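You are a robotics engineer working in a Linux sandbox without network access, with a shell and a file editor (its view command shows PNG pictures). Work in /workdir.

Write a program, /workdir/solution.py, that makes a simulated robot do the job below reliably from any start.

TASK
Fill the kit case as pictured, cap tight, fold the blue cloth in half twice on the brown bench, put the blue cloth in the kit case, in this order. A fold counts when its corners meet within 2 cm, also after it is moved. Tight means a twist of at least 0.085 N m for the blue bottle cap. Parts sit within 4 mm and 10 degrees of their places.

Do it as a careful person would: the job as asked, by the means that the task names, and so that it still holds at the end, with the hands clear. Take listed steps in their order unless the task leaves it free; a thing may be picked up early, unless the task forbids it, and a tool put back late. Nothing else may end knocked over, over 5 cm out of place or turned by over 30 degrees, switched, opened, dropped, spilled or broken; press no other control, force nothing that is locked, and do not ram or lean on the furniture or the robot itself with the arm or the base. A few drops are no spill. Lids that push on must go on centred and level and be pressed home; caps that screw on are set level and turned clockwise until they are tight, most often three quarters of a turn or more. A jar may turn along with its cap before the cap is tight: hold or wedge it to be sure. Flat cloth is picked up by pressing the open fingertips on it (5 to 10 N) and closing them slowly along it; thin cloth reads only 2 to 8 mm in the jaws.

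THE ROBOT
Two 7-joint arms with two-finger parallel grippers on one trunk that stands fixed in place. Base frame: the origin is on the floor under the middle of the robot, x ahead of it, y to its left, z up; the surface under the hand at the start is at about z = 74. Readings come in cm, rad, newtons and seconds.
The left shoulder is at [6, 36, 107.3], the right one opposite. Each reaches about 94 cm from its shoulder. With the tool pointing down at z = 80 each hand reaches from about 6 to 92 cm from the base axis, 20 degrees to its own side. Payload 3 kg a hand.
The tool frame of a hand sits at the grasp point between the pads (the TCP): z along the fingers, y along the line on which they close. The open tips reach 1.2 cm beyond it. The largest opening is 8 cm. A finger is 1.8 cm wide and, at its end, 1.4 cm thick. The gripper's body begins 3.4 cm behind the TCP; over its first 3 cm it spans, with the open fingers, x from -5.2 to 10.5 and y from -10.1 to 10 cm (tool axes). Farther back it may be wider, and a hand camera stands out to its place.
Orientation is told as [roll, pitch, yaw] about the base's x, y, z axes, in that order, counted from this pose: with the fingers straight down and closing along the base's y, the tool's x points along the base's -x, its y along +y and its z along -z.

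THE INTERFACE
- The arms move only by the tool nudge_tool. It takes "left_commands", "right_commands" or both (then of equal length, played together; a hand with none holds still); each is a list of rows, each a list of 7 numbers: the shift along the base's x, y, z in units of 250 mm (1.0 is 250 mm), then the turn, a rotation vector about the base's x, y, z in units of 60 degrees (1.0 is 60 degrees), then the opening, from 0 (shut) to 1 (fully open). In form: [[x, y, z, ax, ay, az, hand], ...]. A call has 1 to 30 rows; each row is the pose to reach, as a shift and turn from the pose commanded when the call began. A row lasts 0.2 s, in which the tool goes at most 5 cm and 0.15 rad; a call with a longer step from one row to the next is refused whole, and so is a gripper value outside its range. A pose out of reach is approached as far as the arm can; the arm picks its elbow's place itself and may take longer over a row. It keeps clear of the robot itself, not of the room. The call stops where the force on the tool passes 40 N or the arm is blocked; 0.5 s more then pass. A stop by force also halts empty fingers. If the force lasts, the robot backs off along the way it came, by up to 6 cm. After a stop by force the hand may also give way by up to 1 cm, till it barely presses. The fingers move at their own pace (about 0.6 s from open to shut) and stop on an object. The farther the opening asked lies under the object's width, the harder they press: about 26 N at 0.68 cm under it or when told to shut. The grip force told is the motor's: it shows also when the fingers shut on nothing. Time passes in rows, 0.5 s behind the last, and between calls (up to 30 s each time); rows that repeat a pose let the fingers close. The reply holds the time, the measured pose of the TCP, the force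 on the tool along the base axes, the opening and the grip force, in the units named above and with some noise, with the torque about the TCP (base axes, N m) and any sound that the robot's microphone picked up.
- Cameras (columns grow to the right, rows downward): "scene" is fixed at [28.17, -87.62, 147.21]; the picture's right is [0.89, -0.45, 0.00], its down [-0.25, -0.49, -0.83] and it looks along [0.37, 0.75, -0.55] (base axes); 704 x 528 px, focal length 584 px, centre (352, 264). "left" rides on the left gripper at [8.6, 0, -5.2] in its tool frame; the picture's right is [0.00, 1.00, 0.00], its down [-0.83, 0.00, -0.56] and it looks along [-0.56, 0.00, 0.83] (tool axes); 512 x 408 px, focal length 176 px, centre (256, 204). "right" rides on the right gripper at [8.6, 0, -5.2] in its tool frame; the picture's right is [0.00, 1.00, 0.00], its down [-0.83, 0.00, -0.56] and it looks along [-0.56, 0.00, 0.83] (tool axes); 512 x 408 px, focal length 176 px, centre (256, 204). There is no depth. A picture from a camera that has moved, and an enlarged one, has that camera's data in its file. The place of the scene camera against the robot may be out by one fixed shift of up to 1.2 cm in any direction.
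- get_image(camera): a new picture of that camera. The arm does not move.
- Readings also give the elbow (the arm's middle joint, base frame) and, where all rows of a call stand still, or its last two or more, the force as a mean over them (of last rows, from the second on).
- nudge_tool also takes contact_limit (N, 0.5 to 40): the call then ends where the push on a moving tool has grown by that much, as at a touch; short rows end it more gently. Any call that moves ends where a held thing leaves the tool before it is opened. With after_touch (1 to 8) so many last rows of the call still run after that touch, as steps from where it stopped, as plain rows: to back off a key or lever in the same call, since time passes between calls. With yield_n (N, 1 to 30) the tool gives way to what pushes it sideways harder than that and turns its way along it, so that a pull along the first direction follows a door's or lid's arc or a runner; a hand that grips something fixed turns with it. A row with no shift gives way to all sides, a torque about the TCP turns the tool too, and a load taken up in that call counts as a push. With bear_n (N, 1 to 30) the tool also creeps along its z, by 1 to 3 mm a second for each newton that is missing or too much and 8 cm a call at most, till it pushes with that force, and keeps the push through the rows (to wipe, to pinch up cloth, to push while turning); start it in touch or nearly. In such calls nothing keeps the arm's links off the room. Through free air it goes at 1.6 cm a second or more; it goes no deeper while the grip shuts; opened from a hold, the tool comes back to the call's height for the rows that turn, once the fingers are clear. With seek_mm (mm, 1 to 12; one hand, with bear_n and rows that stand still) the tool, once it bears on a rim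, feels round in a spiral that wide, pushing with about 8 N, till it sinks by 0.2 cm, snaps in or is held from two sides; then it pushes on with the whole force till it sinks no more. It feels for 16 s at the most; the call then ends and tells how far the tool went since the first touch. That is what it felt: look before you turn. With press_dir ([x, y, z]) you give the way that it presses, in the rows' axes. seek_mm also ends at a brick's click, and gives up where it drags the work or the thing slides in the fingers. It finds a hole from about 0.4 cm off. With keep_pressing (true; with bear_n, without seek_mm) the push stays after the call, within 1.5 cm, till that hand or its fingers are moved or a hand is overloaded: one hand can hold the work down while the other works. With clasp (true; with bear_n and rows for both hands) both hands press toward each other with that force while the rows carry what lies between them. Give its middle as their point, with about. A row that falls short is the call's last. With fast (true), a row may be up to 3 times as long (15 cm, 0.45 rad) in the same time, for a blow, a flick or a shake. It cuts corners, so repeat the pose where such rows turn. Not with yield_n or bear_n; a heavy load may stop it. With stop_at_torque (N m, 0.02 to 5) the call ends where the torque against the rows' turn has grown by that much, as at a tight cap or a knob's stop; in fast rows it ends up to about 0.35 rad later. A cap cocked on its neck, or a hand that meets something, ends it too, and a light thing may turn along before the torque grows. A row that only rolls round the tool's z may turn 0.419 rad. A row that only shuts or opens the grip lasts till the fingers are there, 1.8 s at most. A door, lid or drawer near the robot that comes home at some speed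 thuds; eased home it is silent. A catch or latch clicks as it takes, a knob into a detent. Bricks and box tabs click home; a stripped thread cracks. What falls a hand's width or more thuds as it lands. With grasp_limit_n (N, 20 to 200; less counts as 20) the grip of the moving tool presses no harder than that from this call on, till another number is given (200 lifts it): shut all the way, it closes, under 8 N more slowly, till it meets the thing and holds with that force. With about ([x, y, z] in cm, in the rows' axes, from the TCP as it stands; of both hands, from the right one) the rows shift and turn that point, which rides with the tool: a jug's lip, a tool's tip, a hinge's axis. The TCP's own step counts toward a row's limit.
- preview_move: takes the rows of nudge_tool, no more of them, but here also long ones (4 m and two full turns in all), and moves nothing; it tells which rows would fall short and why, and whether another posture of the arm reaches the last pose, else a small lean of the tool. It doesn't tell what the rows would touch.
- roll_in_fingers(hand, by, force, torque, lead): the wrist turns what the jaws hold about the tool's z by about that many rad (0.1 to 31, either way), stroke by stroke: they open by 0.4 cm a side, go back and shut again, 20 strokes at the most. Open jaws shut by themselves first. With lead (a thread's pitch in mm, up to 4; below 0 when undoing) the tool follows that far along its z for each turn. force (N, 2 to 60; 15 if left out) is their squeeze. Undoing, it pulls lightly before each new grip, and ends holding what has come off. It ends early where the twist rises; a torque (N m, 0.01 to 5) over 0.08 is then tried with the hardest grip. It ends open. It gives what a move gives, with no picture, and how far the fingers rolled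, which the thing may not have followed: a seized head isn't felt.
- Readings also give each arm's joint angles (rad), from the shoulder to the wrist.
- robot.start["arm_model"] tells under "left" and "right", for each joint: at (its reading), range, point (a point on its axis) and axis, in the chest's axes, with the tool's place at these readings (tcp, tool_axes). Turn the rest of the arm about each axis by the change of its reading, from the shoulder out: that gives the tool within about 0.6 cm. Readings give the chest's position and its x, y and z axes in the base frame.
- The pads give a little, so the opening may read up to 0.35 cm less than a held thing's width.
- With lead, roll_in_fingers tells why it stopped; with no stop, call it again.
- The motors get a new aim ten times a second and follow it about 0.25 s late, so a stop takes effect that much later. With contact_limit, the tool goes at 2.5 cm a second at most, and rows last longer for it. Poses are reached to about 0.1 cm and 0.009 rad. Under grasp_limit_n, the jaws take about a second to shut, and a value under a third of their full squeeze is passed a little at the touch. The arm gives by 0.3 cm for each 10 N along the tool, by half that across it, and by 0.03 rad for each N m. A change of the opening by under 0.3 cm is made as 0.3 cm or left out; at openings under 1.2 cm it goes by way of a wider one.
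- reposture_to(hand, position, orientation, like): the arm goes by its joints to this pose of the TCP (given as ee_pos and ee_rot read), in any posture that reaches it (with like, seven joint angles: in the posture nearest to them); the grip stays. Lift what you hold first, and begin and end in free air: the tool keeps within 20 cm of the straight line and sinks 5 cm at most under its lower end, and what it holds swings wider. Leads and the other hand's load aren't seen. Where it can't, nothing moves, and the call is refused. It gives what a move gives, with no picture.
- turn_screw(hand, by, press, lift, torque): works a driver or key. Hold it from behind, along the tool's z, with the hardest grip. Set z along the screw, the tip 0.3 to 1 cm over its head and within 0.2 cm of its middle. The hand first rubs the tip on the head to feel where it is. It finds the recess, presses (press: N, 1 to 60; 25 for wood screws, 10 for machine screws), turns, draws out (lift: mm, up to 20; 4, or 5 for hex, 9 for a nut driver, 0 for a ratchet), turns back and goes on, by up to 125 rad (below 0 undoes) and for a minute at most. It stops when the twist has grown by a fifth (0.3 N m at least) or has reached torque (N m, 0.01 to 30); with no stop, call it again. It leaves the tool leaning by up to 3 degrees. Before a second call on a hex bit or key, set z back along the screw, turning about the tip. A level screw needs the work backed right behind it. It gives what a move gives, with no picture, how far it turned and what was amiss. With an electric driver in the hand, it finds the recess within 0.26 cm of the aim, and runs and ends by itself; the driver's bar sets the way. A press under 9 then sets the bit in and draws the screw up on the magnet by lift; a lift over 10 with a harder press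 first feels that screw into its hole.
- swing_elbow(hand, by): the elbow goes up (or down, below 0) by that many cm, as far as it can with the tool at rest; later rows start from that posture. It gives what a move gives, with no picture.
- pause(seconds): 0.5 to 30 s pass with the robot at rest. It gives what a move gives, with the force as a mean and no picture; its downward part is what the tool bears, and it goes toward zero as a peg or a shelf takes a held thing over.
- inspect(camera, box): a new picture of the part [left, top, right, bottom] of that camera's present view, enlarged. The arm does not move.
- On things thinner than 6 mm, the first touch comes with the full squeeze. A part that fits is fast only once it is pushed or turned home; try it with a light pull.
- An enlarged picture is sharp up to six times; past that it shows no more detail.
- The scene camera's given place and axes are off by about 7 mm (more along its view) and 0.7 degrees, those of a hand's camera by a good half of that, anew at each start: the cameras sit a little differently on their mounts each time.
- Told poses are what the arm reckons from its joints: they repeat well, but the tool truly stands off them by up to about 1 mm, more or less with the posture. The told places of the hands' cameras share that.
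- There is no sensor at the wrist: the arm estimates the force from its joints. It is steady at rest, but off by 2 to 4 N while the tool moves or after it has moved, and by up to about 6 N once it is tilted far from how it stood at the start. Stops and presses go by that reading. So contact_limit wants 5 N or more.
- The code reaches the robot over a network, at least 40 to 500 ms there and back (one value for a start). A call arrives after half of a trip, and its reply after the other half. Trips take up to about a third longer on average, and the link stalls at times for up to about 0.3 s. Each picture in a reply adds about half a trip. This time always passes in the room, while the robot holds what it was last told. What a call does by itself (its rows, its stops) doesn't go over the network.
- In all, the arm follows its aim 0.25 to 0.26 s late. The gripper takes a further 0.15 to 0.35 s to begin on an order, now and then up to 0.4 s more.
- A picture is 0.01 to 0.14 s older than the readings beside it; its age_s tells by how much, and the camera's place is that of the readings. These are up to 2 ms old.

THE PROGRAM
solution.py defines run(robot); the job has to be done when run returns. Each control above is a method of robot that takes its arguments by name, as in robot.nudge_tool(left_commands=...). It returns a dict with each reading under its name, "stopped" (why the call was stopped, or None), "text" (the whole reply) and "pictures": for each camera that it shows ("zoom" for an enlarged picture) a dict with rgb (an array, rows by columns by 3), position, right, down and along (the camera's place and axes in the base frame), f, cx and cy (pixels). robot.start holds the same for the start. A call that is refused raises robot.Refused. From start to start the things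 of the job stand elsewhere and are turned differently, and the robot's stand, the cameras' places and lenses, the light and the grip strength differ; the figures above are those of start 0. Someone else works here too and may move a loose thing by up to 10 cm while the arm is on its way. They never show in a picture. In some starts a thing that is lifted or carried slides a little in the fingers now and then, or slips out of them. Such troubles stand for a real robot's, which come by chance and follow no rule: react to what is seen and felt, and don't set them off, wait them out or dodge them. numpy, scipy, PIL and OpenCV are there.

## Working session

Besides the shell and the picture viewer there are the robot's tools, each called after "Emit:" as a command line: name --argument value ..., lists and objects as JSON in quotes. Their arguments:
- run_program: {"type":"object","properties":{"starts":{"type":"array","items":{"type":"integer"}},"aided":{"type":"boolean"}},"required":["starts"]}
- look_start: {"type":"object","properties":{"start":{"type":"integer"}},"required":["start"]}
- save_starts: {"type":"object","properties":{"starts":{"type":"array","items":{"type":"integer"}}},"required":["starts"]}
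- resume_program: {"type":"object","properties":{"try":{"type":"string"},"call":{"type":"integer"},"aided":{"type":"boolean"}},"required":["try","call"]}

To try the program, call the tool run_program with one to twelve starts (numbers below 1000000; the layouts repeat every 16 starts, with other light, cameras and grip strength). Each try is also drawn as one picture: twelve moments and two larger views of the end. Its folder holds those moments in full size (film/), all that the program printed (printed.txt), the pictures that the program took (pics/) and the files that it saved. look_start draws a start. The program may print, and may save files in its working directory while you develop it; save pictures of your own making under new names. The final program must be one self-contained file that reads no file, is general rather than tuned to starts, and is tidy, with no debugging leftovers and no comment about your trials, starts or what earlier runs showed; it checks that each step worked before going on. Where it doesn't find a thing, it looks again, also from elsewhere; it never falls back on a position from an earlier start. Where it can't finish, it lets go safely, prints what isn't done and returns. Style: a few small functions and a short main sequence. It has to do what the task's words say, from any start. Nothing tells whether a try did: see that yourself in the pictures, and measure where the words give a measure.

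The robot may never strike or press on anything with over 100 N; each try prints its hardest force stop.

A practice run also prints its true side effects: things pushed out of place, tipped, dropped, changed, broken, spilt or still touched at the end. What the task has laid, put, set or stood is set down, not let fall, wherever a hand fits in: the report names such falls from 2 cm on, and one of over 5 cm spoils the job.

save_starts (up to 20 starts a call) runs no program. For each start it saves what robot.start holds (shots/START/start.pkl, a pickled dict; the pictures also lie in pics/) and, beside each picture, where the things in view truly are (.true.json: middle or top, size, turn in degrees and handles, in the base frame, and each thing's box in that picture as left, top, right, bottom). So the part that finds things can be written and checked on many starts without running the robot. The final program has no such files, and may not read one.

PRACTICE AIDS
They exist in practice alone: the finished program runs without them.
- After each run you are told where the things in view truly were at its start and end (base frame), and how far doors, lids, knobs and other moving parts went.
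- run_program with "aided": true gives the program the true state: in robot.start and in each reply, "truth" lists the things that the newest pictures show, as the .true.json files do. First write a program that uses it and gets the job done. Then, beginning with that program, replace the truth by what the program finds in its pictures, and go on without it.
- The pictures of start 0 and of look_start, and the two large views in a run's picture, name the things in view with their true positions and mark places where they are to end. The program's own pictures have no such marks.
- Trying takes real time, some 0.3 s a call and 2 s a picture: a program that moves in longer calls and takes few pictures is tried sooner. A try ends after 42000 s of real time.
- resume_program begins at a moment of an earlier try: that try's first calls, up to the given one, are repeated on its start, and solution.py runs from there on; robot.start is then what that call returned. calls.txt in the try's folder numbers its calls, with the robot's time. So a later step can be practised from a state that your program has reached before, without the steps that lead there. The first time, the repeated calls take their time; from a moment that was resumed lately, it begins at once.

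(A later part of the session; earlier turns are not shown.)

```bash
cd /workdir; cat src/e_cloth.py
```

```text
# ---------------------------------------------------------------- the cloth

CLOTH, BUNDLE, COMPARTMENT = 30.3, (15.8, 15.8), 20.7  # sides of the spread cloth, the folded one and its place in the case
# For so many layers: the jaws' opening, how deep they press, and how high the cloth's edge lies.
PINCHES = {1: (4.5, 0, 0.1), 2: (5, 0.12, 0.3), 4: (8, 0.2, 0.8)}
P = dict(s2=8, ahead=5.3, skew=-2.6, side=0.6, more=0.7, H3=2, lean3=12, far=1.0, s3=5.5, t3=0.7)


def area(rim):
    return cv2.contourArea(np.float32(rim[:, :2]))


def cloth_rim(bench, hand, target=None, height=0.1):
    """Points along the cloth's outline as this hand sees it now, taken to lie at this height over the bench."""
    view = bench.rig.look(hand, target, 9)
    mask = cv2.morphologyEx(np.uint8(view.masks["blue"] & (view.warm < -0.25)), cv2.MORPH_OPEN, np.ones((3, 3)))
    contours = cv2.findContours(mask, cv2.RETR_EXTERNAL, cv2.CHAIN_APPROX_NONE)[0]
    rims = [view.point(contour[:, 0] + 0.5, BENCH + height) for contour in contours]
    rims = [rim for rim in rims if area(rim) > 20 and rim[:, 0].mean() > bench.foam.place[0] - 30]
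    if not rims:
        raise Slipped("the cloth is not in sight")
    return max(rims, key=area)


def corner(rim, angle):
    """Where the outermost edges meet at the corner that points along way(angle)."""
    depth = rim @ way(angle)
    near = rim[depth > depth.max() - 3]
    return at(sum(way(a) * (near @ way(a)).max() for a in (angle - 45, angle + 45)), BENCH)


def edge(rim, near, inward):
    """Where a finger that comes along this line first meets the cloth."""
    met = rim[abs((rim - near) @ np.cross(Z, inward)) < 1.3]
    if not len(met):
        raise Slipped("the cloth is not where it was")
    return near + inward * ((met - near) @ inward).min()


Patch = namedtuple("Patch", "middle yaw size rim")


def survey_cloth(bench, near, size, height):
    """Look straight down on the cloth, which should be of about this size; gives the rectangle around it."""
    rig, z = bench.rig, 82 + 0.8 * max(size)
    rig.choose("right")
    for shift in (0 * X, 0 * X, 0 * X, 12 * Y, 10 * X, -12 * Y, 0 * X):
        rig.travel("right", within_reach("right", at(near + shift + (9 - (z - BENCH) / 4) * X, z)), 0, 8)
        with suppress(Slipped):
            rim = cloth_rim(bench, "right", height=height)
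            middle, _, angle = cv2.minAreaRect(np.float32(rim[:, :2]))
            yaw, moved, near = (angle + 45) % 90 - 45, gap(middle, near + shift), at(middle, BENCH)
            sides = np.array([np.ptp(rim @ way(yaw + a)) for a in (0, 90)])
            if moved < 2.5 and abs(sides - size).max() < 3.5:
                return Patch(near, yaw, sides, rim)
    raise Failed("the cloth does not lie as it should")


def tips(point, height, rotation, opening=0):
    """The waypoint that has the fingertips at this height over the point."""
    return at(point, BENCH + height) - TIP * rotation.apply(Z), rotation, opening


def touch(rig, hand, point, rotation, opening):
    """Set the fingertips down lightly; gives the tool's height."""
    rig.move({hand: [(at(point, BENCH + height), rotation, opening) for height in (7.5, 6.5)]})
    rig.go(hand, at(point, BENCH + 2), contact_limit=10)
    rig.go(hand, at(point, BENCH + 0.7), step=0.1, contact_limit=5)
    if rig.pose(hand)[0][2] > BENCH + 2.2 or gap(rig.pose(hand)[0], point) > 0.7:
        raise Slipped("the fingers cannot get at the cloth")
    return rig.pose(hand)[0][2]


def pinch(rig, hand, outside, inward, rotation, span, depth):
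    """One finger pins the cloth while the other sweeps the edge up against it; gives the pinned point."""
    pin, opening = outside + span * inward, span
    z = touch(rig, hand, pin - span / 2 * inward, rotation, span) - depth
    for ease in np.arange(0, 0.2, 0.025):
        closing = [(at(pin - w / 2 * inward, z + ease), rotation, w) for w in np.linspace(opening, 0, 2 + int(2 * opening))]
        if not rig.move({hand: closing}, hold=3, contact_limit=14 + 40 * depth):
            break
        opening = rig.width(hand)
    rig.go(hand, at(pin, z + depth + 0.3), rotation, 0, hold=2)
    return pin


def catch(bench, hand, near, aim, inward, rotation, layers):
    """Look closely at the cloth and pinch it where aim(rim) says; after a miss, press a little deeper."""
    rig, (span, depth, height) = bench.rig, PINCHES[layers]
    for deeper in (0, 0.04, 0.08, 0.12):
        rig.travel(hand, at(near + 2 * inward, 86), bearing(rotation.apply(-X)), span)
        outside = aim(cloth_rim(bench, hand, near, height))
        if gap(outside, near) > 3.5:
            raise Slipped("the cloth is not where it was")
        pin = pinch(rig, hand, outside, inward, rotation, span, depth + deeper)
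        if rig.width(hand) > 0.06 * max(layers, 2) + 0.04:
            return pin
        rig.go(hand, *tips(pin - span / 2 * inward, 1, rotation, span), rows=3, hold=2)
    raise Slipped("the fingers do not catch the cloth")


def keep_cloth(rig, *hands):
    if min(map(rig.width, hands)) < 0.08:
        raise Slipped("the cloth is not in the fingers")


def find_flat_cloth(bench):
    """Find the spread cloth, and slide it away from the robot if its near corners are out of the hands' reach."""
    rig, near = bench.rig, bench.foam.place + (-8, 30, 0)
    for _ in range(3):
        cloth = survey_cloth(bench, near, (CLOTH, CLOTH), 0.1)
        if all(gap(corner(cloth.rim, cloth.yaw + 135 * k), shoulder(hand)) > 27 for hand, k in SIDE.items()):
            return cloth
        near, point = cloth.middle + 8 * X, cloth.middle + 11 * way(cloth.yaw)
        rig.travel("right", at(point, HOVER), cloth.yaw)
        rig.go("right", at(point + 8 * X, touch(rig, "right", point, facing(cloth.yaw), 8) - 0.1), step=0.5, contact_limit=20)
    raise Failed("the cloth is out of reach")


def fold_toward_robot(bench):
    """Lift the cloth by its near corners, lay its lower half down and bring the upper half back over it."""
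    rig, cloth = bench.rig, find_flat_cloth(bench)
    u, v, pins = way(cloth.yaw), way(cloth.yaw + 90), {}
    for hand, k in reversed(SIDE.items()):
        def aim(rim):
            return corner(rim, cloth.yaw + 135 * k) - 0.5 * u - 2.5 * k * v
        pins[hand] = catch(bench, hand, aim(cloth.rim), aim, u, pitch(u, -0.5) * facing(cloth.yaw - 90 * k), 1)

    def both(points, opening=0, **options):
        rig.move({hand: [tips(middle + k * half * way(yaw + 90), height, pitch(way(yaw), lean) * facing(yaw - 90 * k), opening)
                         for middle, height, yaw, lean in points] for hand, k in SIDE.items()}, **options)
        if not opening:
            keep_cloth(rig, *SIDE)

    start, half, drop = sum(pins.values()) / 2, gap(*pins.values()) / 2, CLOTH - 3
    foot = at((max(bench.foam.place[0] - 24, 28), bench.foam.place[1] + 30.5), BENCH)
    both([(start, 3, cloth.yaw, 0)], step=2.5)
    both([(start + 4 * u, 15, cloth.yaw, 0), (start + 4 * u, drop + 1.5, cloth.yaw, 0), (foot, drop + 1.5, 0, 0)], step=2.5, hold=3)
    both([(foot + 2 * X, drop, 0, 0), (foot + 11 * X, drop - 4, 0, 0), (foot + 24 * X, drop - 17, 0, 0), (foot + 16 * X, 8, 0, 10)], step=2)
    ends = [corner(cloth_rim(bench, hand, foot + 2 * X + k * CLOTH / 2 * Y), 135 * k) for hand, k in SIDE.items()]
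    yaw = bearing(ends[0] - ends[1]) - 90 + P['skew']
    end, u = sum(ends) / 2 + P['ahead'] * way(yaw) + P['side'] * Y, way(yaw)
    both([(end + 3 * u, 5.2, yaw, 30), (end, 3.2, yaw, 30)], step=1.5)
    both([(end - 3 * u, 3.2, yaw, 30)], 6, rows=2, hold=2)
    both([(end - 3 * u, 14, yaw, 0)], 6, step=2)
    return sum(ends) / 2 + CLOTH / 4 * u


def near_corners(bench, cloth):
    """The two corners toward the robot, left one first, each seen from straight above."""
    ends = []
    for angle in (cloth.yaw + 135, cloth.yaw - 135):
        rough = corner(cloth.rim, angle)
        bench.rig.travel("left", at(rough + LENS[0] * way(cloth.yaw), 86), cloth.yaw, 8)
        ends.append(corner(cloth_rim(bench, "left", rough - 3 * way(angle), 0.3), angle))
    return ends


def fold_leftward(bench, middle):
    """Take both layers at the right end and turn them over onto the left end."""
    rig, cloth = bench.rig, survey_cloth(bench, middle, (CLOTH / 2, CLOTH), 0.3)
    rig.choose("left")
    ends = near_corners(bench, cloth)
    v = unit(ends[0] - ends[1])
    u = np.cross(v, Z)
    hinge, near, rotation = sum(ends) / 2 + P['s2'] * u, ends[1] + P['s2'] * u, facing(bearing(u))
    pin = catch(bench, "left", near, lambda rim: edge(rim, near, v) - 0.4 * v, v, pitch(v, -1.5) * rotation, 2)
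    radius = gap(pin, hinge) - 0.5

    def swing(centre, *stages):
        rig.move({"left": [tips(centre - radius * way(angle)[0] * v, 0.45 + radius * way(angle)[1], pitch(v, lean) * rotation)
                           for angle, lean in stages]}, step=1.5)

    swing(hinge, (15, -10), (30, -25), (50, -35), (70, -35), (90, -30))
    keep_cloth(rig, "left")
    swing(hinge + P['more'] * v, (110, -20), (130, -10), (150, 0), (165, 5), (176, 10))
    end = rig.aim["left"][0]
    rig.go("left", end + 2 * v + 0.2 * Z, rotation, 4, rows=4, hold=2)
    rig.move({"left": [tips(end + out * v, height, rotation, 4) for out, height in ((4, 1.2), (4, 4), (0, 11))]}, step=1.2)
    return smooth(bench, hinge + CLOTH / 4 * v)


def smooth(bench, middle):
    """Pat the bundle's loose corners down; gives its middle."""
    bundle = survey_cloth(bench, middle, BUNDLE, 0.5)
    point = corner(bundle.rim, bundle.yaw + 135) - 2.8 * way(bundle.yaw + 135)
    bench.rig.move({"right": [tips(point, height, facing(0), 1.5) for height in (7, 5, 4, 3, 2, 1.3, 0.8, 0.5, 0.35)]}, hold=3)
    return bundle.middle


def stow(bench, middle):
    """Take the bundle at its last crease, trail its loose edges over the rim and lay it on the case's floor."""
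    bench.measure_case()
    rig, yaw, bundle = bench.rig, bench.foam.yaw, survey_cloth(bench, middle, BUNDLE, 0.5)
    u, v, taken = way(bundle.yaw), way(bundle.yaw + 90), facing(bundle.yaw)
    near = corner(bundle.rim, bundle.yaw + 135) + P['s3'] * u - CLOTH / 2 * v
    pin = catch(bench, "right", near, lambda rim: edge(rim, near, v) - 0.3 * v, v, pitch(v, P['t3']) * taken, 4)
    home, rotation, trail = bench.foam.place - 13.35 * way(yaw), facing(yaw), way(yaw + 90)
    end = home + spin(Z, yaw - bundle.yaw).apply(pin - bundle.middle) - P['far'] * trail
    rig.move({"right": [tips(pin, 3, taken), tips(pin + 2.5 * v, 11.5, taken), tips(end + 16.5 * trail, 11.5, rotation)]}, step=1.5)
    keep_cloth(rig, "right")
    H = P['H3'] + 0.4; leaning = pitch(trail, P['lean3']) * rotation
    rig.move({"right": [tips(end + 12.5 * trail, 6, rotation), tips(end + 5 * trail, 5, rotation),
                        tips(end + trail, H + 0.6, leaning), tips(end, H, leaning)]}, step=1.2)
    rig.go("right", *tips(end - 3 * trail, H, leaning, 7), rows=4, hold=2)
    rig.go("right", *tips(end - 3 * trail, 12, rotation, 7), step=1.5)
    bundle = survey_cloth(bench, home, BUNDLE, 0.9)
    if box_gap(bundle.rim, home, yaw, *[COMPARTMENT / 2] * 3).max() > 1:
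        raise Failed("the cloth hangs over the case's rim")
    return bundle
```

```bash
cd /workdir; cat src/c_rig.py
```

```text
# ---------------------------------------------------------------- the robot

LENS, LENS_AXES = (8.6, 0, -5.2), np.array([(0, 1, 0), (-0.83, 0, -0.56), (-0.56, 0, 0.83)])  # hand camera, in tool axes


class Rig:
    """Moves the hands to poses in the base frame and takes pictures with their cameras."""

    def __init__(self, robot):
        self.robot, self.state = robot, robot.start
        self.aim = {hand: (*self.pose(hand), 8.0) for hand in SIDE}
        self.sounds = ""
        self.mount = {hand: np.zeros(6) for hand in SIDE}
        self.grey = {hand: neutral(robot.start["pictures"][hand]["rgb"]) for hand in SIDE}

    def pose(self, hand):
        turn = Rotation.from_euler("xyz", self.state[hand + "_ee_rot"]) * facing(0)
        return np.array(self.state[hand + "_ee_pos"]), turn

    def yaw(self, hand):
        """The hand's yaw, within the turn that its wrist has."""
        least = azimuth(hand, self.aim[hand][0]) - 135
        return least + (bearing(self.aim[hand][1].apply(Y)) - 90 - least) % 360

    def width(self, hand):
        return self.state[hand + "_width"]

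    def sync(self, hand):
        """Take the measured pose as the commanded one; true while the hand presses on nothing."""
        self.aim[hand] = (*self.pose(hand), self.aim[hand][2])

    def move(self, paths, step=4.5, turn=0.14, rows=1, hold=0, **options):
        """Lead each hand through its (position, rotation, opening) points; None keeps a value. Tells of a stop."""
        tracks = {hand: [self.aim[hand]] for hand in paths}
        for points in zip(*paths.values()):
            legs = [(t[-1], [a if b is None else b for a, b in zip(t[-1], point)])
                    for t, point in zip(tracks.values(), points)]
            count = int(np.ceil(max(max(rows, np.linalg.norm(b[0] - a[0]) / step, (b[1] * a[1].inv()).magnitude() / turn)
                                    for a, b in legs)))
            for track, (a, b) in zip(tracks.values(), legs):
                swing = (b[1] * a[1].inv()).as_rotvec()
                track += [(a[0] + k * (b[0] - a[0]), Rotation.from_rotvec(k * swing) * a[1], a[2] + k * (b[2] - a[2]))
                          for k in np.arange(1, count + 1) / count]
        tracks = {hand: track[1:] + track[-1:] * hold for hand, track in tracks.items()}
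        for first in range(0, max(map(len, tracks.values())), 30):
            stopped = self.play({hand: track[first:first + 30] for hand, track in tracks.items()}, options)
            if stopped:
                return stopped
        return ""

    def play(self, tracks, options):
        commands = {}
        for hand, track in tracks.items():
            origin, turned, _ = self.aim[hand]
            commands[hand + "_commands"] = [
                np.r_[(p - origin) / 25, (r * turned.inv()).as_rotvec() * 3 / np.pi, np.clip(o / 8, 0, 1)].tolist()
                for p, r, o in track]
            self.aim[hand] = track[-1]
        self.state = self.robot.nudge_tool(**commands, **options)
        self.sounds += "".join(line for line in self.state["text"].splitlines() if line.startswith("heard"))
        short = "out of reach" in self.state["text"] and any(np.linalg.norm(self.pose(h)[0] - self.aim[h][0]) > 0.7 for h in tracks)
        if self.state["stopped"] or "out of reach" in self.state["text"]:
            for hand in tracks:
                self.sync(hand)
        return self.state["stopped"] or ("out of reach" if short else "")

    def go(self, hand, position=None, rotation=None, opening=None, **options):
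        return self.move({hand: [(position, rotation, opening)]}, **options)

    def travel(self, hand, position, yaw, opening=None):
        """Through free air: up first, then across, then down."""
        self.sync(hand)
        start = self.aim[hand][0]
        high = max(start[2], position[2])
        self.move({hand: [(at(start, max(start[2], min(high, HOVER))), None, None),
                          (within_reach(hand, at((start + position) / 2, high)), facing((self.yaw(hand) + yaw) / 2), None),
                          (at(position, max(position[2], min(high, HOVER + 4))), facing(yaw), opening),
                          (position, None, None)]}, step=3.5)

    def settle(self, hand, position, rotation):
        """Take out what the last move left of the way to this pose."""
        for _ in range(4):
            self.sync(hand)
            error = self.aim[hand][0] - position + 4 * (self.aim[hand][1].apply(Z) - rotation.apply(Z))
            if np.linalg.norm(error) < 0.035 or self.go(hand, position, rotation, step=1):
                break

    def withdraw(self):
        """Open the fingers a little and lift both hands clear."""
        for hand in SIDE:
            self.sync(hand)
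            position = self.aim[hand][0]
            if position[2] < HOVER:
                self.go(hand, opening=min(8, self.width(hand) + 1.5))
                self.go(hand, at(position, HOVER), step=2)

    def wandered(self, hand):
        return abs(self.state[hand + "_joint angles"][2]) > 0.5

    def choose(self, hand):
        """Leave the bench to this hand."""
        for each in SIDE:
            if each != hand or self.wandered(each):
                self.park(each)

    def park(self, hand):
        """Take the hand out of the other's way, and bring its elbow back up if it has wandered."""
        rest = at(shoulder(hand) + 38 * X + 23 * SIDE[hand] * Y, 100)
        if gap(rest, self.aim[hand][0]) > 1:
            self.travel(hand, rest, 0, 8)
        if self.wandered(hand):
            turn = np.radians(azimuth(hand, rest))
            with suppress(self.robot.Refused):
                self.state = self.robot.reposture_to(hand=hand, position=rest.tolist(), orientation=[0, 0, 0],
                                                     like=[turn, -0.2, 0, 2.5, 0, 0.85, turn])
            self.sync(hand)

    def look(self, hand, target=None, half=7.0):
        """An enlarged picture: around the target, or else of all that lies short of the fingers."""
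        box = [96, 0, 416, 255]
        if target is not None:
            position, rotation = self.pose(hand)
            ray = LENS_AXES @ (rotation.inv().apply(target - position) - LENS) - self.mount[hand][:3]
            u, v, w = self.robot.start["pictures"][hand]["f"] * at(ray, half) / max(ray[2], 5)
            w = np.clip(w, 43, 255)
            u, v = np.clip(256 + u, w, 512 - w), np.clip(204 + v, 0.797 * w, 408 - 0.797 * w)
            box = [int(u - w), int(v - 0.797 * w), int(u + w), int(v + 0.797 * w)]
        return View(self.robot.inspect(camera=hand, box=box)["pictures"]["zoom"], self.grey[hand], self.mount[hand])

    def calibrate(self, hand, name, place, stations):
        """Find how the hand's camera really sits by looking at one thing from stations (yaw, ahead, height)."""
        seen = []
        for yaw, ahead, z in stations:
            yaw = max(yaw, azimuth(hand, place) - 100)
            self.travel(hand, within_reach(hand, at(place + ahead * way(yaw), z)), yaw, 8)
            seen.append(spot(self.look(hand, None if name == "foam" else place + 2 * Z), name, place))
        seen = [s for s in seen if s and not s.lying]
        mount, misfit = solve_mount(name, seen) if len(seen) > 2 else (None, np.inf)
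        if misfit < 0.15:
            self.mount[hand] = mount
        return misfit < 0.15 and len(seen) > 3
```

```bash
cd /workdir; cat src/d_kit.py
```

```text
# ---------------------------------------------------------------- finding the parts

PARTS = ("bottle", "cap", "pot", "lid", "brush")
HOLES = {"bottle": (6.5, 1.83), "pot": (-0.5, 2.0), "brush": (-7.0, 0.59)}  # place along the foam strip, radius
# Of each packed part: its hole, and a height over the case's floor at which a colour then shows.
PACKED = {"bottle": ("bottle", 7.2, "white"), "cap": ("bottle", 7.4, "navy"), "pot": ("pot", 4.3, "red"),
          "lid": ("pot", 4.6, "white"), "brush": ("brush", 3.0, "orange")}
REACH = 76.0      # from the shoulder, with the fingers down
LOW = 1.68        # least height of a slanting tool over the bench
MOUTHS = {"bottle": (4.55, 1.72, 0, "white"), "pot": (4.37, 1.7, 0, None)}  # the clearest edge of each in its hole
FEELERS = sorted(((0.07 * i, 0.09 * j) for i in range(-6, 7) for j in (0, 1, -1) if not j or abs(i) < 3),
                 key=lambda feeler: np.hypot(feeler[0], 2.5 * feeler[1]))


def clearance(name):
    """So high a part is carried that it drags on nothing, however far it slides in the fingers."""
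    return max(THINGS[name].height - THINGS[name].grip + TIP + 0.4, 1.9)


def box_gap(points, centre, yaw, back, front, half):
    """Signed distances from a rectangle that stands at centre and is turned by yaw."""
    along, across = (points - centre) @ way(yaw), (points - centre) @ way(yaw + 90)
    out = np.array([np.maximum(-back - along, along - front), abs(across) - half])
    return np.linalg.norm(np.maximum(out, 0), axis=0) + np.minimum(out.max(0), 0)


class Bench:
    """What has been seen on the bench."""

    def __init__(self, rig):
        self.rig = rig
        self.foam = None                 # latest sighting of the case's foam strip
        self.loose = dict.fromkeys(PARTS)  # places of the parts that are not yet in the case
        self.stand = None                # place of the brush's block
        self.blocked = []                # (place, yaw) with which the hand met something
        self.tall = np.empty((0, 3))     # points covered by the leaflet and other big pale things
        self.bare = np.empty((0, 3))     # points with bare bench all around

    def find_case(self):
        for x, y in ((46, -32), (62, -32), (32, -32), (46, -12), (46, -50), (54, -25)):
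            self.rig.travel("right", at((x, y), 104), 0, 8)
            self.foam = spot(self.rig.look("right"), "foam")
            if self.foam:
                return
        raise Failed("the kit case is not in sight")

    def measure_case(self):
        """Look at the foam strip from straight above."""
        self.rig.choose("right")
        for _ in range(4):
            before = self.foam
            self.rig.travel("right", at(before.place + 8 * way(before.yaw), 92), before.yaw, 8)
            self.foam = spot(self.rig.look("right"), "foam", before.place)
            if not self.foam:
                self.find_case()
            elif gap(self.foam.place, before.place) < 1:
                return
        raise Failed("the holes in the case cannot be made out")

    def hole(self, name):
        """The middle of the part's hole, on the case's floor."""
        return at(self.foam.place + HOLES[name][0] * way(self.foam.yaw + 90), FLOOR)

    def packed(self):
        return {name: self.hole(name) for name in HOLES if name not in self.loose}

    def level(self, name, place):
        """The height of what a loose part rests on at this place: the foam, the case's floor, its block or the bench."""
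        for back, height in ((3, BENCH + THINGS["foam"].height), (23.7, FLOOR)):
            if box_gap(place, self.foam.place, self.foam.yaw, back, 3, 10.3) < 0:
                return height
        return BENCH + 0.5 * (name == "brush" and self.stand is not None and gap(place, self.stand) < 2)

    def shows_packed(self, name):
        (hole, height, colour), view = PACKED[name], self.foam.view
        return np.mean(view.sample(view.masks[colour], self.hole(hole) + lathe((height, 0.3))) == 1) > 0.6

    def survey(self, hand, x, y):
        """Look down from a point given relative to the foam strip, and note what is there."""
        self.rig.travel(hand, within_reach(hand, at(self.foam.place + (x, y, 0), 104)), 0, 8)
        view, found = self.rig.look(hand), {}
        for name in self.loose:
            taken = [*found.values(), *self.packed().values()]
            fresh = [s for level in (BENCH, FLOOR, BENCH + THINGS["foam"].height)[:1 + 2 * (y < 20)] for s in sightings(view, name, level)
                     if self.level(None, s.place) == level and all(gap(s.place, p) > 2.5 for p in taken)]
            if fresh:
                found[name] = min(fresh, key=lambda s: s.error).place
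        self.loose.update(found)
        if hand == "left":
            grid = np.stack(np.meshgrid(np.arange(15, 100.0), np.arange(-10, 70.0), BENCH, indexing="ij"), -1)[:, :, 0]
            pale = np.uint8(view.sample(abs(view.warm) < 0.25, grid) == 1)
            brown = np.uint8(view.sample(view.brown, grid) == 1)
            self.tall = np.r_[self.tall, grid[cv2.morphologyEx(pale, cv2.MORPH_OPEN, np.ones((9, 9))) > 0]]
            self.bare = np.r_[self.bare, grid[cv2.erode(brown, np.ones((7, 7)), borderValue=0) > 0]]
        return found

    def search(self, name):
        for hand, x, y in (("left", -12, 58), ("left", 6, 58), ("left", -19, 42), ("left", -5, 36), ("left", -3, 72),
                           ("left", 14, 48), ("right", -14, 28), ("right", -12, 0), ("right", 2, 14), ("right", 2, -12)):
            self.rig.choose(hand)
            if name in self.survey(hand, x, y):
                return self.loose[name]
        raise Failed(f"the {name} is not in sight")

    def obstacles(self, name):
        """(points, radius, height) of everything but the named part."""
        things = [(p, THINGS[k].width / 2, THINGS[k].height + 0.5) for k, p in {**self.loose, **self.packed()}.items()
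                  if k != name and p is not None]
        case = posed(np.array([(x, y, 0.0) for x in np.linspace(-22, 1.5, 9) for y in np.linspace(-9, 9, 7)]),
                     self.foam.place, self.foam.yaw)
        return things + [(self.stand, 3.2, 2.5), (case, 2.3, RIM - BENCH), (self.tall, 0, 30)]

    def room(self, name, place, yaw):
        """The least gap between a hand that holds the part here and the things around."""
        thing, gaps = THINGS[name], [2.5]
        for points, radius, height in self.obstacles(name):
            boxes = [(1.2, 1.2, thing.width / 2 + 3.4)] * (height > thing.grip - 1.5)
            boxes += [(3.5, 3.5, 10.1), (10.5, 0, 3)] * (height > thing.grip + 3)
            gaps += [np.min(box_gap(points, place, yaw, *box), initial=9) - radius for box in boxes]
        return min(gaps)

    def best_yaw(self, hand, name, place):
        liked = azimuth(hand, place) + 20
        return max(liked + np.arange(-105, 121, 15), key=lambda yaw: self.room(name, place, yaw) - abs(yaw - liked) / 200
                   - 3 * sum(gap(p, place) < 2 and abs(y - yaw) < 20 for p, y in self.blocked))

    def free_place(self, name, hands, margin, reach=REACH):
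        """A bare spot that these hands reach, if possible with this margin to things and to the bench's edge."""
        spots = np.unique(self.bare, axis=0)
        if not len(spots):
            raise Failed(f"there is no room to set the {name} down")
        free = [cdist(spots, np.atleast_2d(points)).min(1, initial=99) - radius for points, radius, _ in self.obstacles(name)]
        merit = np.min(free, 0).clip(max=margin) + 0.2 * (spots[:, 0] - spots[:, 0].min()).clip(max=9)
        for hand in hands:
            away = np.linalg.norm((spots - shoulder(hand))[:, :2], axis=1)
            merit -= 5 * (away - reach + 1).clip(0) + (REACH + 29 - reach - away).clip(0) + away / 100
        return spots[merit.argmax()]

    def route(self, name, start, goal, yaws, free):
        """A way for the carried part's foot, as points and yaws: around other things rather than over them."""
        thing, routes, obstacles = THINGS[name], [], self.obstacles(name)[:-1]
        count, front = 3 + int(gap(start, goal) / 2 + abs(yaws[1] - yaws[0]) / 60), self.foam.place[0] - 24
        yaws, along = np.linspace(*yaws, count), np.linspace(0, 1, count)
        for share, aside in product((0.2, 0.4), (0, 5, -5, 10, -10, 15, -15)):
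            points = start + np.outer(along, goal - start)
            points += np.outer(np.interp(along, (0, share, 1), (0, aside, 0)), way(bearing(goal - start) + 90))
            heights = np.full(count, free)
            for (k, point), (others, radius, height) in product(enumerate(points), obstacles):
                for box, need in (((3.5, 3.5, thing.width / 2 + 3), height + (free if height <= 3 else 1.9)),
                                  ((5, 5, 12), height - thing.grip - 2.4), ((12, 0, 5), height - thing.grip - 2.4)):
                    if need > heights[k] and box_gap(others, point, yaws[k], *box).min() < radius:
                        heights[k] = need
            astray = abs(points[:, 0] - points[:, 0].clip(min(front, start[0], goal[0]), max(start[0], goal[0]))).max()
            points[:, 2] = [BENCH + (heights - 1.5 * abs(np.arange(count) - k)).max() for k in range(count)]
            routes.append((points[:, 2].sum() + 0.3 * abs(aside) + 50 * astray, points))
        return [points for _, points in sorted(routes, key=lambda route: route[0])], yaws

    def locate(self, hand, name):
        """Hover over the part and measure it; gives the sighting and the yaw to take it with, or None."""
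        place, yaw = self.loose[name], self.best_yaw(hand, name, self.loose[name])
        middle, swings = place + 0.6 * THINGS[name].height * Z, [0, -70, 70]
        for _ in range(6):
            least = azimuth(hand, place) - 90
            self.rig.travel(hand, within_reach(hand, at(middle + 3 * way(yaw), HOVER)), np.clip(yaw + swings[0], least, least + 240), 8)
            view = self.rig.look(hand, middle, 12 if swings[0] else 8)
            seen = spot(view, name, place, self.level(name, place))
            if not seen:
                swings.pop(0)
                if swings:
                    continue
                break
            self.loose[name], place, before = seen.place, seen.place, middle
            middle = place + 0.6 * THINGS[name].height * (way(seen.yaw) if seen.lying else Z)
            yaw = least + (seen.yaw - least) % 180 if seen.lying else self.best_yaw(hand, name, place)
            if gap(middle, before) < 1.5:
                on_cloth = np.mean(view.sample(view.masks["blue"], place + lathe((0, 3))) == 1) > 0.4
                return seen._replace(place=place + 0.15 * on_cloth * Z), yaw
        self.loose[name] = None
        return None


# ---------------------------------------------------------------- handling the parts

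def keep(rig, hand, name):
    if not 0.4 * THINGS[name].width < rig.width(hand) < THINGS[name].width + 0.45 or "left the tool" in (rig.state["stopped"] or ""):
        raise Slipped(f"the {name} is not in the fingers")


def lower(rig, hand, z):
    """Go straight down to z or till something is touched; gives the height reached."""
    rig.go(hand, at(rig.aim[hand][0], z), step=0.25, contact_limit=6)
    return rig.pose(hand)[0][2]


def grasp(bench, hand, name, seen, yaw):
    """Shut the fingers on the part; gives its foot relative to the tool, in tool axes."""
    rig, thing = bench.rig, THINGS[name]
    goal = seen.place + (thing.grip * way(seen.yaw) + max(thing.width / 2, 1.35) * Z if seen.lying else thing.grip * Z)
    rig.travel(hand, at(goal, HOVER - 2), yaw, thing.width + 2)
    if rig.go(hand, goal + 0.2 * Z, contact_limit=8):
        bench.blocked.append((seen.place, yaw))
        raise Slipped(f"the hand cannot get at the {name}")
    rig.settle(hand, goal, facing(yaw))
    rig.go(hand, opening=0)
    keep(rig, hand, name)
    position, rotation = rig.pose(hand)
    return rotation.inv().apply(seen.place - position) * (1, 0, 1)


def carry(bench, hand, name, foot, place, yaw, free):
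    """Carry the held part, with this much free under it, till its foot is over the place."""
    rig, goal = bench.rig, place - facing(yaw).apply(foot) + free * Z
    start = rig.aim[hand][0]
    routes, yaws = bench.route(name, start, goal, (rig.yaw(hand), yaw), free)
    reached = [gap(p, shoulder(hand)) for p in (start, goal)]
    points = min(routes, key=lambda route: not all(min(32, *reached) - 0.1 < gap(p, shoulder(hand)) < max(REACH, *reached) + 0.1 for p in route))
    points = points + foot[2] * Z
    lift = [(p, None, 0) for p in (start + 0.4 * Z, at(start, max(points[0, 2], start[2] + 0.4)))]
    stopped = rig.move({hand: lift + [(p, facing(y), 0) for p, y in zip(points[1:], yaws[1:])]}, step=2.6)
    keep(rig, hand, name)
    if "force" in stopped:
        raise Slipped(f"the way of the {name} is blocked")
    rig.settle(hand, goal, facing(yaw))
    keep(rig, hand, name)


def check_hold(rig, hand, name, foot):
    """Look at the held part; gives the picture, the way from the tool to the part's foot, and its tilt if it shows."""
    position, rotation = rig.pose(hand)
    view = rig.look(hand, position - 2.5 * Z, 8)
    seen, tilt = see_held(view, name, position, position + rotation.apply(foot))
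    return view, seen - position, tilt


def unload(rig, hand):
    """Draw back from a press till the hand barely touches."""
    rig.go(hand, rig.aim[hand][0] + 0.033 * max(rig.state[hand + "_contact_force"][2], 0) * Z)
    rig.sync(hand)


def let_go(rig, hand, name):
    """Open gently, back out along the fingers and rise."""
    width = THINGS[name].width
    rig.move({hand: [(None, None, width + more) for more in (-0.2, 0.3, 0.8, 1.5, 2)]})
    rig.sync(hand)
    clear = rig.aim[hand][0] - 5 * rig.aim[hand][1].apply(Z)
    rig.move({hand: [(clear, None, None), (at(clear, HOVER), None, None)]}, step=2)


def set_down(bench, hand, name, foot):
    """Stand the held part on a free spot that both hands reach, righting it if it has swung in the fingers."""
    rig, place = bench.rig, bench.free_place(name, SIDE, 8)
    yaw = bench.best_yaw(hand, name, place)
    carry(bench, hand, name, foot, place, yaw, clearance(name))
    _, down, tilt = check_hold(rig, hand, name, foot)
    righting = pitch(way(yaw), np.clip(tilt, -25, 25) if tilt and abs(tilt) > 3.5 and name in HOLES else 0)
    goal = place - righting.apply(down)
    rig.go(hand, goal + 0.8 * Z, righting * facing(yaw), step=1)
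    lower(rig, hand, goal[2] - 0.1)
    keep(rig, hand, name)
    let_go(rig, hand, name)
    bench.loose[name] = place


def quarter_turn(rig, hand, name, grip, yaw, toward, rest):
    """Take the part aslant and swing it so that its side toward the yaw (1) or away from it (-1) comes up."""
    first, sweep = 51 if toward > 0 else -32, np.interp(rest, (LOW, 2.4), (83, 90))
    level, slant, swung = (pitch(way(yaw), angle) * facing(yaw) for angle in (0, first, first - toward * sweep))
    rig.go(hand, opening=THINGS[name].width + 0.8, rows=3, hold=1)
    rig.move({hand: [(rig.aim[hand][0] + 0.2 * Z, level, None), (grip + 0.2 * Z, level, None), (None, slant, None)]}, step=1)
    rig.settle(hand, grip, slant)
    rig.go(hand, opening=0)
    rig.move({hand: [(grip + Z, slant, 0), (at(grip, BENCH + rest + 1.2), level, 0), (None, swung, 0)]}, step=1.5)
    keep(rig, hand, name)
    rig.go(hand, at(grip, BENCH + max(rest - 0.4 * (rest > 3), LOW)), step=0.12, contact_limit=6)


def stand_up(bench, hand, name, seen, yaw):
    """Lay a fallen part in a clear spot and swing it upright, by way of its side if it is upside down."""
    rig, thing = bench.rig, THINGS[name]
    place, below = bench.free_place(name, [hand], 14, reach=64), grasp(bench, hand, name, seen, yaw) * Z
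    toward = np.sign(way(yaw) @ way(seen.yaw)) if seen.lying else 1
    yaw, axis = azimuth(hand, place) - 90, max(thing.width / 2, LOW)
    carry(bench, hand, name, below, place, yaw, 2.5)
    lower(rig, hand, BENCH + below[2])
    if not seen.lying:
        high = max(thing.height / 2, LOW)
        quarter_turn(rig, hand, name, place + high * Z, yaw, 1, max(thing.width / 2 + 0.2, LOW))
        place = place + (high - thing.height + thing.grip) * way(yaw)
    quarter_turn(rig, hand, name, place + axis * Z, yaw, toward, max(thing.grip, LOW))
    let_go(rig, hand, name)
    bench.loose[name] = place


def fetch(bench, name):
    """Get the part upright into the right hand; gives its foot in tool axes."""
    fallen = False
    for _ in range(8):
        place = bench.search(name) if bench.loose[name] is None else bench.loose[name]
        reach = REACH + 4 * (gap(place, shoulder("left")) < 31)
        use_left = gap(place, shoulder("right")) > reach or fallen and 31 < gap(place, shoulder("left")) < REACH - 6
        hand = "left" if use_left else "right"
        bench.rig.choose(hand)
        seen, yaw = bench.locate(hand, name) or (None, None)
        if seen is None:
            continue
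        askew = seen.lying or upside_down(name, seen)
        if askew and (use_left or fallen):
            stand_up(bench, hand, name, seen, yaw)
        elif use_left:
            set_down(bench, hand, name, grasp(bench, hand, name, seen, yaw))
        elif not askew and gap(seen.place, shoulder(hand)) < reach + 1:
            return grasp(bench, hand, name, seen, yaw)
        fallen = askew and not (use_left or fallen)
    raise Failed(f"the {name} could not be picked up")


def seat(bench, name, foot, base, edge, height, depth):
    """Set the held part into or onto the thing with this edge, feeling around at this height till it sinks by depth."""
    rig, yaw = bench.rig, bench.foam.yaw + 90
    carry(bench, "right", name, foot, base + height * Z, yaw, clearance(name))
    for feelers in (FEELERS[:7], FEELERS):
        view, down, tilt = check_hold(rig, "right", name, foot)
        base, clearly = see_seat(view, [edge], base)
        if tilt is None or abs(tilt) > (5 if name in HOLES else 12) or clearly < 0.25:
            break
        middle = base + height * Z - down
        for along, across in feelers:
            point = middle + along * way(yaw) + across * way(yaw + 90) + 0.5 * Z
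            if rig.go("right", point, facing(yaw), contact_limit=8):
                break
            rig.settle("right", point, facing(yaw))
            reached = lower(rig, "right", middle[2] - depth - 0.5)
            keep(rig, "right", name)
            if reached < middle[2] - 0.6 * depth:
                return True
            rig.go("right", point)
        rig.go("right", rig.aim["right"][0] + 1.5 * Z)
    return False


def insert(bench, name, foot):
    """Stand the bottle, the pot or the brush in its hole."""
    depth = BENCH + THINGS["foam"].height - FLOOR
    return seat(bench, name, foot, bench.hole(name), (depth, HOLES[name][1], 0, None), depth, depth)


def put_on(bench, name, foot, depth):
    """Set the cap on the bottle or the lid on the pot."""
    jar = PACKED[name][0]
    return seat(bench, name, foot, bench.hole(jar), MOUTHS[jar], THINGS[jar].height, depth)


def tight(rig):
    """Does the pressed cap resist a short turn with well over the twist asked for?"""
    return "torque" in rig.go("right", None, spin(Z, -6) * rig.aim["right"][1], rows=3, bear_n=22, stop_at_torque=0.13)


def screw_on(bench, name, foot):
    """Turn the cap home in strokes, pressing down so that the bottle does not turn along."""
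    rig = bench.rig
    if not put_on(bench, name, foot, 0.9):
        return False
    start = at(rig.pose("right")[0], FLOOR + THINGS["bottle"].height + 0.4)
    for stroke in range(7):
        if stroke:
            rig.move({"right": [(None, facing(yaw), 4) for yaw in (35, 140)]}, turn=0.145)
            rig.settle("right", start - min(0.15 * stroke, 0.4) * Z, facing(140))
            rig.go("right", opening=0)
        rig.move({"right": [(None, None, 0)] * 4 + [(None, facing(yaw), 0) for yaw in (35, -70)]}, turn=0.145, bear_n=20)
        keep(rig, "right", name)
        done = stroke >= 2 and tight(rig) and tight(rig)
        unload(rig, "right")
        if done:
            return True
        rig.go("right", opening=4)
    raise Failed("the cap is not tight")


def press_on(bench, name, foot):
    """Press the lid onto the pot till it clicks."""
    rig = bench.rig
    rig.sounds = ""
    if not put_on(bench, name, foot, 0.55):
        return False
    for force in (28, 30):
        if "snap" not in rig.sounds and "click" not in rig.sounds:
            rig.go("right", rows=12, bear_n=force)
            unload(rig, "right")
    return "snap" in rig.sounds or "click" in rig.sounds


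def retake(bench, name):
    """Take up a part that has come to its place by a slip, so as to set it properly."""
    jar = PACKED[name][0]
    place = bench.hole(jar) + (name != jar) * (THINGS[jar].height - THINGS[name].height / 2) * Z
    return grasp(bench, "right", name, Sighting(0, place, 0, False, None, None), bench.foam.yaw + 90)


def pack(bench, name, put_home):
    """Fetch a part and put it home; after a slip, find it again and start over."""
    take = fetch
    for _ in range(10):
        try:
            foot = take(bench, name)
            home = put_home(bench, name, foot)
            if home:
                let_go(bench.rig, "right", name)
                bench.loose[name] = None
            else:
                set_down(bench, "right", name, foot)
        except Slipped as trouble:
            print(f"Trying again: {trouble}.")
            bench.rig.withdraw()
            home, bench.loose[name] = False, None
        bench.measure_case()
        take = retake if bench.shows_packed(name) else fetch
        if home and take is retake:
            del bench.loose[name]
            return
    raise Failed(f"the {name} is not in its place")


def look_around(rig):
    """Find the case and the parts, and true up both hand cameras on them."""
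    bench = Bench(rig)
    rig.park("left")
    for _ in range(3):
        bench.find_case()
        if rig.calibrate("right", "foam", bench.foam.place, ((-90, 4, 100), (-90, 1, 90), (0, 8, 91), (90, 1, 90), (90, 4, 100))):
            break
    bench.measure_case()
    rig.park("right")
    for _ in range(3):
        bench.survey("left", 6, 58)
        if rig.calibrate("left", "pot", bench.search("pot"), ((-45, -3, 97), (-90, 1, 91), (0, -6, 91), (90, 1, 91), (0, 6, 91))):
            break
    bench.stand = bench.search("brush")
    for name in PARTS:
        if bench.loose[name] is None:
            bench.search(name)
    return bench


def fill_case(bench):
    for name, finish in zip(PARTS, (insert, screw_on, insert, press_on, insert)):
        pack(bench, name, finish)
```

```bash
cd /workdir; cat dev/b.sh dev/k.sh dev/v.py; cat dev/d.py; ls dev; cat dev/dbc.py
```

```text
cd /workdir/src; cat a_head.py b_see.py c_rig.py d_kit.py e_cloth.py z_main.py ../dev/dbg.py ../dev/dbc.py $(for f in "$@"; do echo ../dev/$f.py; done) > ../solution.py; python3 -m py_compile ../solution.py
cd /workdir; for d in $(ls -d runs/$1_* | sort -t t -k3 -n); do echo "== ${d##*start} seats $(grep -i '  seat' $d/log.txt | awk '{printf "%s ", $5}') shut $(grep '  shut' $d/log.txt | awk '{printf "%s ", $NF}')"; grep -vE '  shut|  seat|locate.*\] -?[0-9]* $' $d/log.txt | grep -E "${2:-.}" | cut -d' ' -f2- | cut -c1-${3:-140}; done

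VS = [dict(s3=5.5), dict(s3=4.5)]
def pats(bench, b, inset, tag, h=0.35):
    u, v = way(b.yaw), way(b.yaw + 90); p = corner(b.rim, b.yaw + 135) + inset[0] * u - inset[1] * v
    bench.rig.move({"right": [tips(p, k + 0.4, facing(0), 1.5) for k in (7, 5, 4, 3, 2, 1.3, 0.8, 0.5, h)]}, hold=3)
    bench.rig.go('right', at(b.middle + 4 * X, 92)); bench.rig.look('right'); S2(tag)
def run(robot):
    rig = Rig(robot); bench = look_around(rig)
    v = VS[VAR % len(VS)]; P.update(v); v and print('variant', v)
    try:
        b = attempt(stow, bench, attempt(fold_leftward, bench, attempt(fold_toward_robot, bench)))
        pats(bench, b, (3, 9.5), 'after'); pats(bench, b, (2, 2.5), 'after')
    except Failed as e: print('FAILED', e)
import sys,glob,re,numpy as np
def P(l): 
    m=re.search(r' x (.*) y (.*) z (.*) top (\S+) .*SP (\S+)',l); return [np.array(g.split(),float) for g in m.groups()]
f=lambda a:' '.join('%4.1f'%v for v in a); rows=[]
for run in sys.argv[1:]:
  for d in glob.glob(f'/workdir/runs/{run}_*'):
    L=open(d+'/log.txt').read().split('\n'); v=''.join(l.split('variant')[1] for l in L if 'variant' in l).replace("'",'').replace(' ','')
    S=[l for l in L if ' SP ' in l]; C=[l for l in S if 'case' in l]; B=[l for l in S if 'fold2' in l]; A=' '.join(l.split()[-1] for l in S if 'after' in l); sh=' '.join(l.split()[-1] for l in L if '  shut' in l)
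    ex=' '.join(l[:70] for l in L if 'FAIL' in l or 'STOP' in l or 'Stopped' in l and 'cloth' in l) if v else ''
    if not C or not B: rows.append(f"{v} {d.split('start')[1]} -- {sh} {ex}"); continue
    b,c=P(B[-1]),P(C[-1]); rows.append(f"{v} {d.split('start')[1]} B x{f(b[0])} y{f(b[1])} SP{b[4][0]} | x{f(c[0])} y{f(c[1])} top{c[3][0]} SP{c[4][0]} {A} w {sh[-9:]} {ex}")
print('\n'.join(sorted(rows)))
b.sh
col.py
d.py
dbc.py
dbg.py
e1.py
e10.py
e11.py
e12.py
e13.py
e14.py
e15.py
e2.py
e3.py
e4.py
e5.py
e6.py
e7.py
e8.py
e9.py
e_cloth_v1.py
e_cloth_v2.py
e_head.py
f1.py
f2.py
f3.py
f4.py
f5.py
f6.py
film.py
g1.py
g2.py
grid.py
h0.py
h1.py
h2.py
h3.py
h4.py
h5.py
j.sh
k.sh
l.sh
last.py
lastn.py
lib0.py
logs.sh
m.py
multi.py
o1.py
o2.py
o3.py
o4.py
o5.py
o6.py
o7.py
off.py
pp.py
r.sh
r1.py
sh.py
sheet.py
sub.py
t.sh
t1.py
t2.py
t3.py
t4.py
t5.py
ta.py
table.py
v.py
vis.py
vs.py

def OC(): return np.array(TRUTH['cloth']['own_corners'])
def S2(tag, r=None):
    if 'cloth' not in TRUTH: return print(tag, r and r.size.round(1))
    t = TRUTH['cloth']; c = OC()[[3, 0, 1, 2]]; d = c[1:]-c[0]
    print(tag, 'x', *['%4.1f' % v for v in d[:, 0]], ' y', *['%4.1f' % v for v in d[:, 1]], ' z', *['%3.1f' % v for v in d[:, 2]], 'top %.1f' % (t['top_z']-74), r and r.size.round(1), 'SP %.1f' % cdist(c, c).max())
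wrap(None, 'pinch', lambda r, rig, h, *a: print('  shut #%d' % rig.robot.n, h, rig.width(h)))
def _sv(r, b, near, size, h):
    if h == 0.3: print('f1err', *((OC()[0]-OC()[3]).round(1), (OC()[1]-OC()[2]).round(1)) if TRUTH else (), r.size.round(1))
    if h > 0.4: S2('case ' if h > 0.8 else 'fold2', r)
wrap(None, 'survey_cloth', _sv)
wrap(None, 'keep_cloth', None, lambda rig, *h: (rig.state['stopped'] or min(map(rig.width, h)) < 0.15) and print('keep #%d' % rig.robot.n, [rig.width(k) for k in h]))
```

```bash
cd /workdir; cat dev/dbg.py; for s in 7 12 31; do echo == $s; cat runs/082_start$s/log.txt | cut -c1-170; done
```

```text
import os, builtins, functools
_log = open('log.txt', 'w'); TRUTH = {}; RIG = []
import re; VAR = int((re.findall(r'start(\d+)', os.getcwd()) or [0])[-1])//16
np.set_printoptions(precision=2, suppress=True, linewidth=200)
def print(*a): builtins.print('%.0f' % RIG[0].state['clock'] if RIG else '', *a, file=_log, flush=True)
def _note(r):
    for t in r.get('truth') or []:
        if 'centre' in t and t['name'] != 'brush block': TRUTH[t['name'].split()[-1]] = t
class Spy:
    def __init__(s, robot): s.r = robot; s.start = robot.start; s.Refused = robot.Refused; s.n = 0; _note(robot.start)
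    def __getattr__(s, name):
        def call(**kw):
            r = getattr(s.r, name)(**kw); _note(r); s.n += 1
            st = r.get('stopped') or ''
            if st and 'as much as was asked' not in st and 'torque grew' not in st: print('STOP #%d' % s.n, st[:130])
            for l in r['text'].split('\n'):
                if l.startswith('heard') or 'out of reach' in l or 'seek_mm' in kw and ('felt' in l or 'sank' in l or 'seek' in l): print('  #%d' % s.n, l[:170])
            return r
        return call
_init = Rig.__init__
def _i(s, robot): _init(s, Spy(robot)); RIG.append(s)
Rig.__init__ = _i
def wrap(owner, name, after=None, before=None):
    f = getattr(owner, name) if owner else globals()[name]
    def g(*a, **k):
        if before: before(*a)
        r = f(*a, **k)
        if after: after(r, *a)
        return r
    setattr(owner, name, g) if owner else globals().__setitem__(name, g)
def terr(n, p): return (p[:2]-TRUTH[n]['centre'][:2]) if n in TRUTH else p[:2]
def tstate(n): return '%s %s tilt %s yaw %s' % (n, TRUTH[n]['centre'], TRUTH[n]['tilt'], TRUTH[n]['yaw']) if n in TRUTH else n
HELD = {}
wrap(Rig, 'calibrate', lambda r, s, h, *a: r or print('CAL FAILED', h))
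wrap(Bench, 'search', lambda r, s, n: TRUTH and np.abs(terr(n, r)).max() > 1 and print('search #%d' % s.rig.robot.n, n, terr(n, r)))
wrap(Bench, 'locate', lambda r, s, h, n: print('locate #%d' % s.rig.robot.n, h, n, *(('NONE', tstate(n)) if r is None else (terr(n, r[0].place), int(r[1]), 'LYING %.0f' % r[0].yaw if r[0].lying else ''))))
def _hold(r, rig, h, n, foot):
    p, R = rig.pose(h); d = R.inv().apply(r[1]) - foot
    if r[2] is None or abs(r[2]) > 3.5 or abs(d).max() > 0.29: print('  HOLD #%d' % rig.robot.n, n, d, r[2], *(('true', R.inv().apply(TRUTH[n]['centre']-p)+THINGS[n].height/2*Z-foot, TRUTH[n]['tilt']) if TRUTH else ()))
wrap(None, 'check_hold', _hold)
LOWS = []; SEEN = []
wrap(None, 'lower', lambda r, *a: LOWS.append(r))
wrap(None, 'see_seat', lambda r, v, e, p: SEEN.append('%s %.2f' % ((r[0]-p)[:2], r[1])))
wrap(None, 'seat', lambda r, b, n, *a: print('  seat' if r and len(LOWS) < 4 else '  SEAT', n, r, len(LOWS), np.array(LOWS[-3:]), SEEN[-1]), lambda *a: LOWS.clear())
wrap(None, 'tight', lambda r, rig: r or print('  tight', r, rig.pose('right')[0]))
wrap(Bench, 'shows_packed', lambda r, s, n: r or print('  NOT PACKED', tstate(n)))
def _j(r, s, h):
    j = np.array(s.state[h + '_joint angles'])
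    if max(abs(j[2]), abs(j[4])) > 0.7 and not np.allclose(HELD.get(h, 0), j, atol=.25): print('  JOINTS #%d' % s.robot.n, h, j); HELD[h] = j

== 7
55 variant {'s3': 5.5}
130   shut #62 right 0.0
145   shut #70 right 0.19
160   shut #77 left 0.22
192 f1err [0.6 0.2 0.1] [0.  1.  0.2] [15.9 31.2]
217   shut #102 left 0.41
238 fold2 x  0.3 -0.2 -0.1  y  0.5  1.8  1.7  z 0.0 0.4 0.5 top 2.7 [16.1 16.9] SP 1.9
256 fold2 x  0.3 -0.2 -0.1  y  0.5  1.8  1.7  z 0.0 0.3 0.4 top 2.7 [16.  16.8] SP 1.8
271   shut #122 right 0.26
274 Trying again: the cloth is not where it was.
290 fold2 x  0.2 -0.7 -1.2  y  0.9  0.6  0.0  z 0.0 0.0 1.8 top 3.6 [15.9 16.6] SP 2.5
305   shut #141 right 0.42
329 case  x -0.8 -2.1 -3.3  y  1.6  0.8 -2.5  z 0.1 0.1 0.1 top 4.6 [17.2 16.2] SP 4.8
329   #150 right hand out of reach, approached as far as the arm can: row 4 (row 4: joint 4 at its end (1 is at the shoulder); short by 2.6 cm and 0.0 rad)
333 after x -0.8 -2.1 -3.3  y  1.6  0.8 -2.5  z 0.1 0.1 0.1 top 4.6 None SP 4.8
339 after x -0.8 -2.2 -3.3  y  1.6  0.9 -2.5  z 0.0 0.0 0.0 top 4.5 None SP 4.8
== 12
72 variant {'s3': 5.5}
100   shut #45 right 0.22
118   shut #52 left 0.22
152 f1err [0.7 0.2 0.1] [0.3 0.9 0.1] [15.9 31.1]
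182   shut #77 left 0.34
204 fold2 x  0.5 -0.1  0.1  y  0.4  1.6  1.3  z 0.0 0.4 0.5 top 2.7 [16.4 16. ] SP 1.7
218 fold2 x  0.5 -0.2  0.0  y  0.4  1.6  1.3  z 0.0 0.2 0.4 top 2.7 [16.4 15.9] SP 1.6
235   shut #96 right 0.29
252 case  x  0.6  0.9 -0.4  y  0.0 -0.2 -3.2  z 0.1 0.8 0.4 top 4.8 [15.8 15.8] SP 3.4
258 after x  0.6  0.9 -0.5  y  0.0 -0.2 -3.2  z 0.1 0.8 0.4 top 4.8 None SP 3.4
264 after x  0.6  0.9 -0.4  y  0.0 -0.1 -3.2  z 0.1 0.8 0.4 top 4.8 None SP 3.4
== 31
53 variant {'s3': 4.5}
78   shut #45 right 0.0
95   shut #56 right 0.19
110   shut #63 left 0.23
140 f1err [0.9 0.1 0.2] [0.6 1.2 0.1] [16. 31.]
164   shut #88 left 1.06
195 FAILED the cloth does not lie as it should
```

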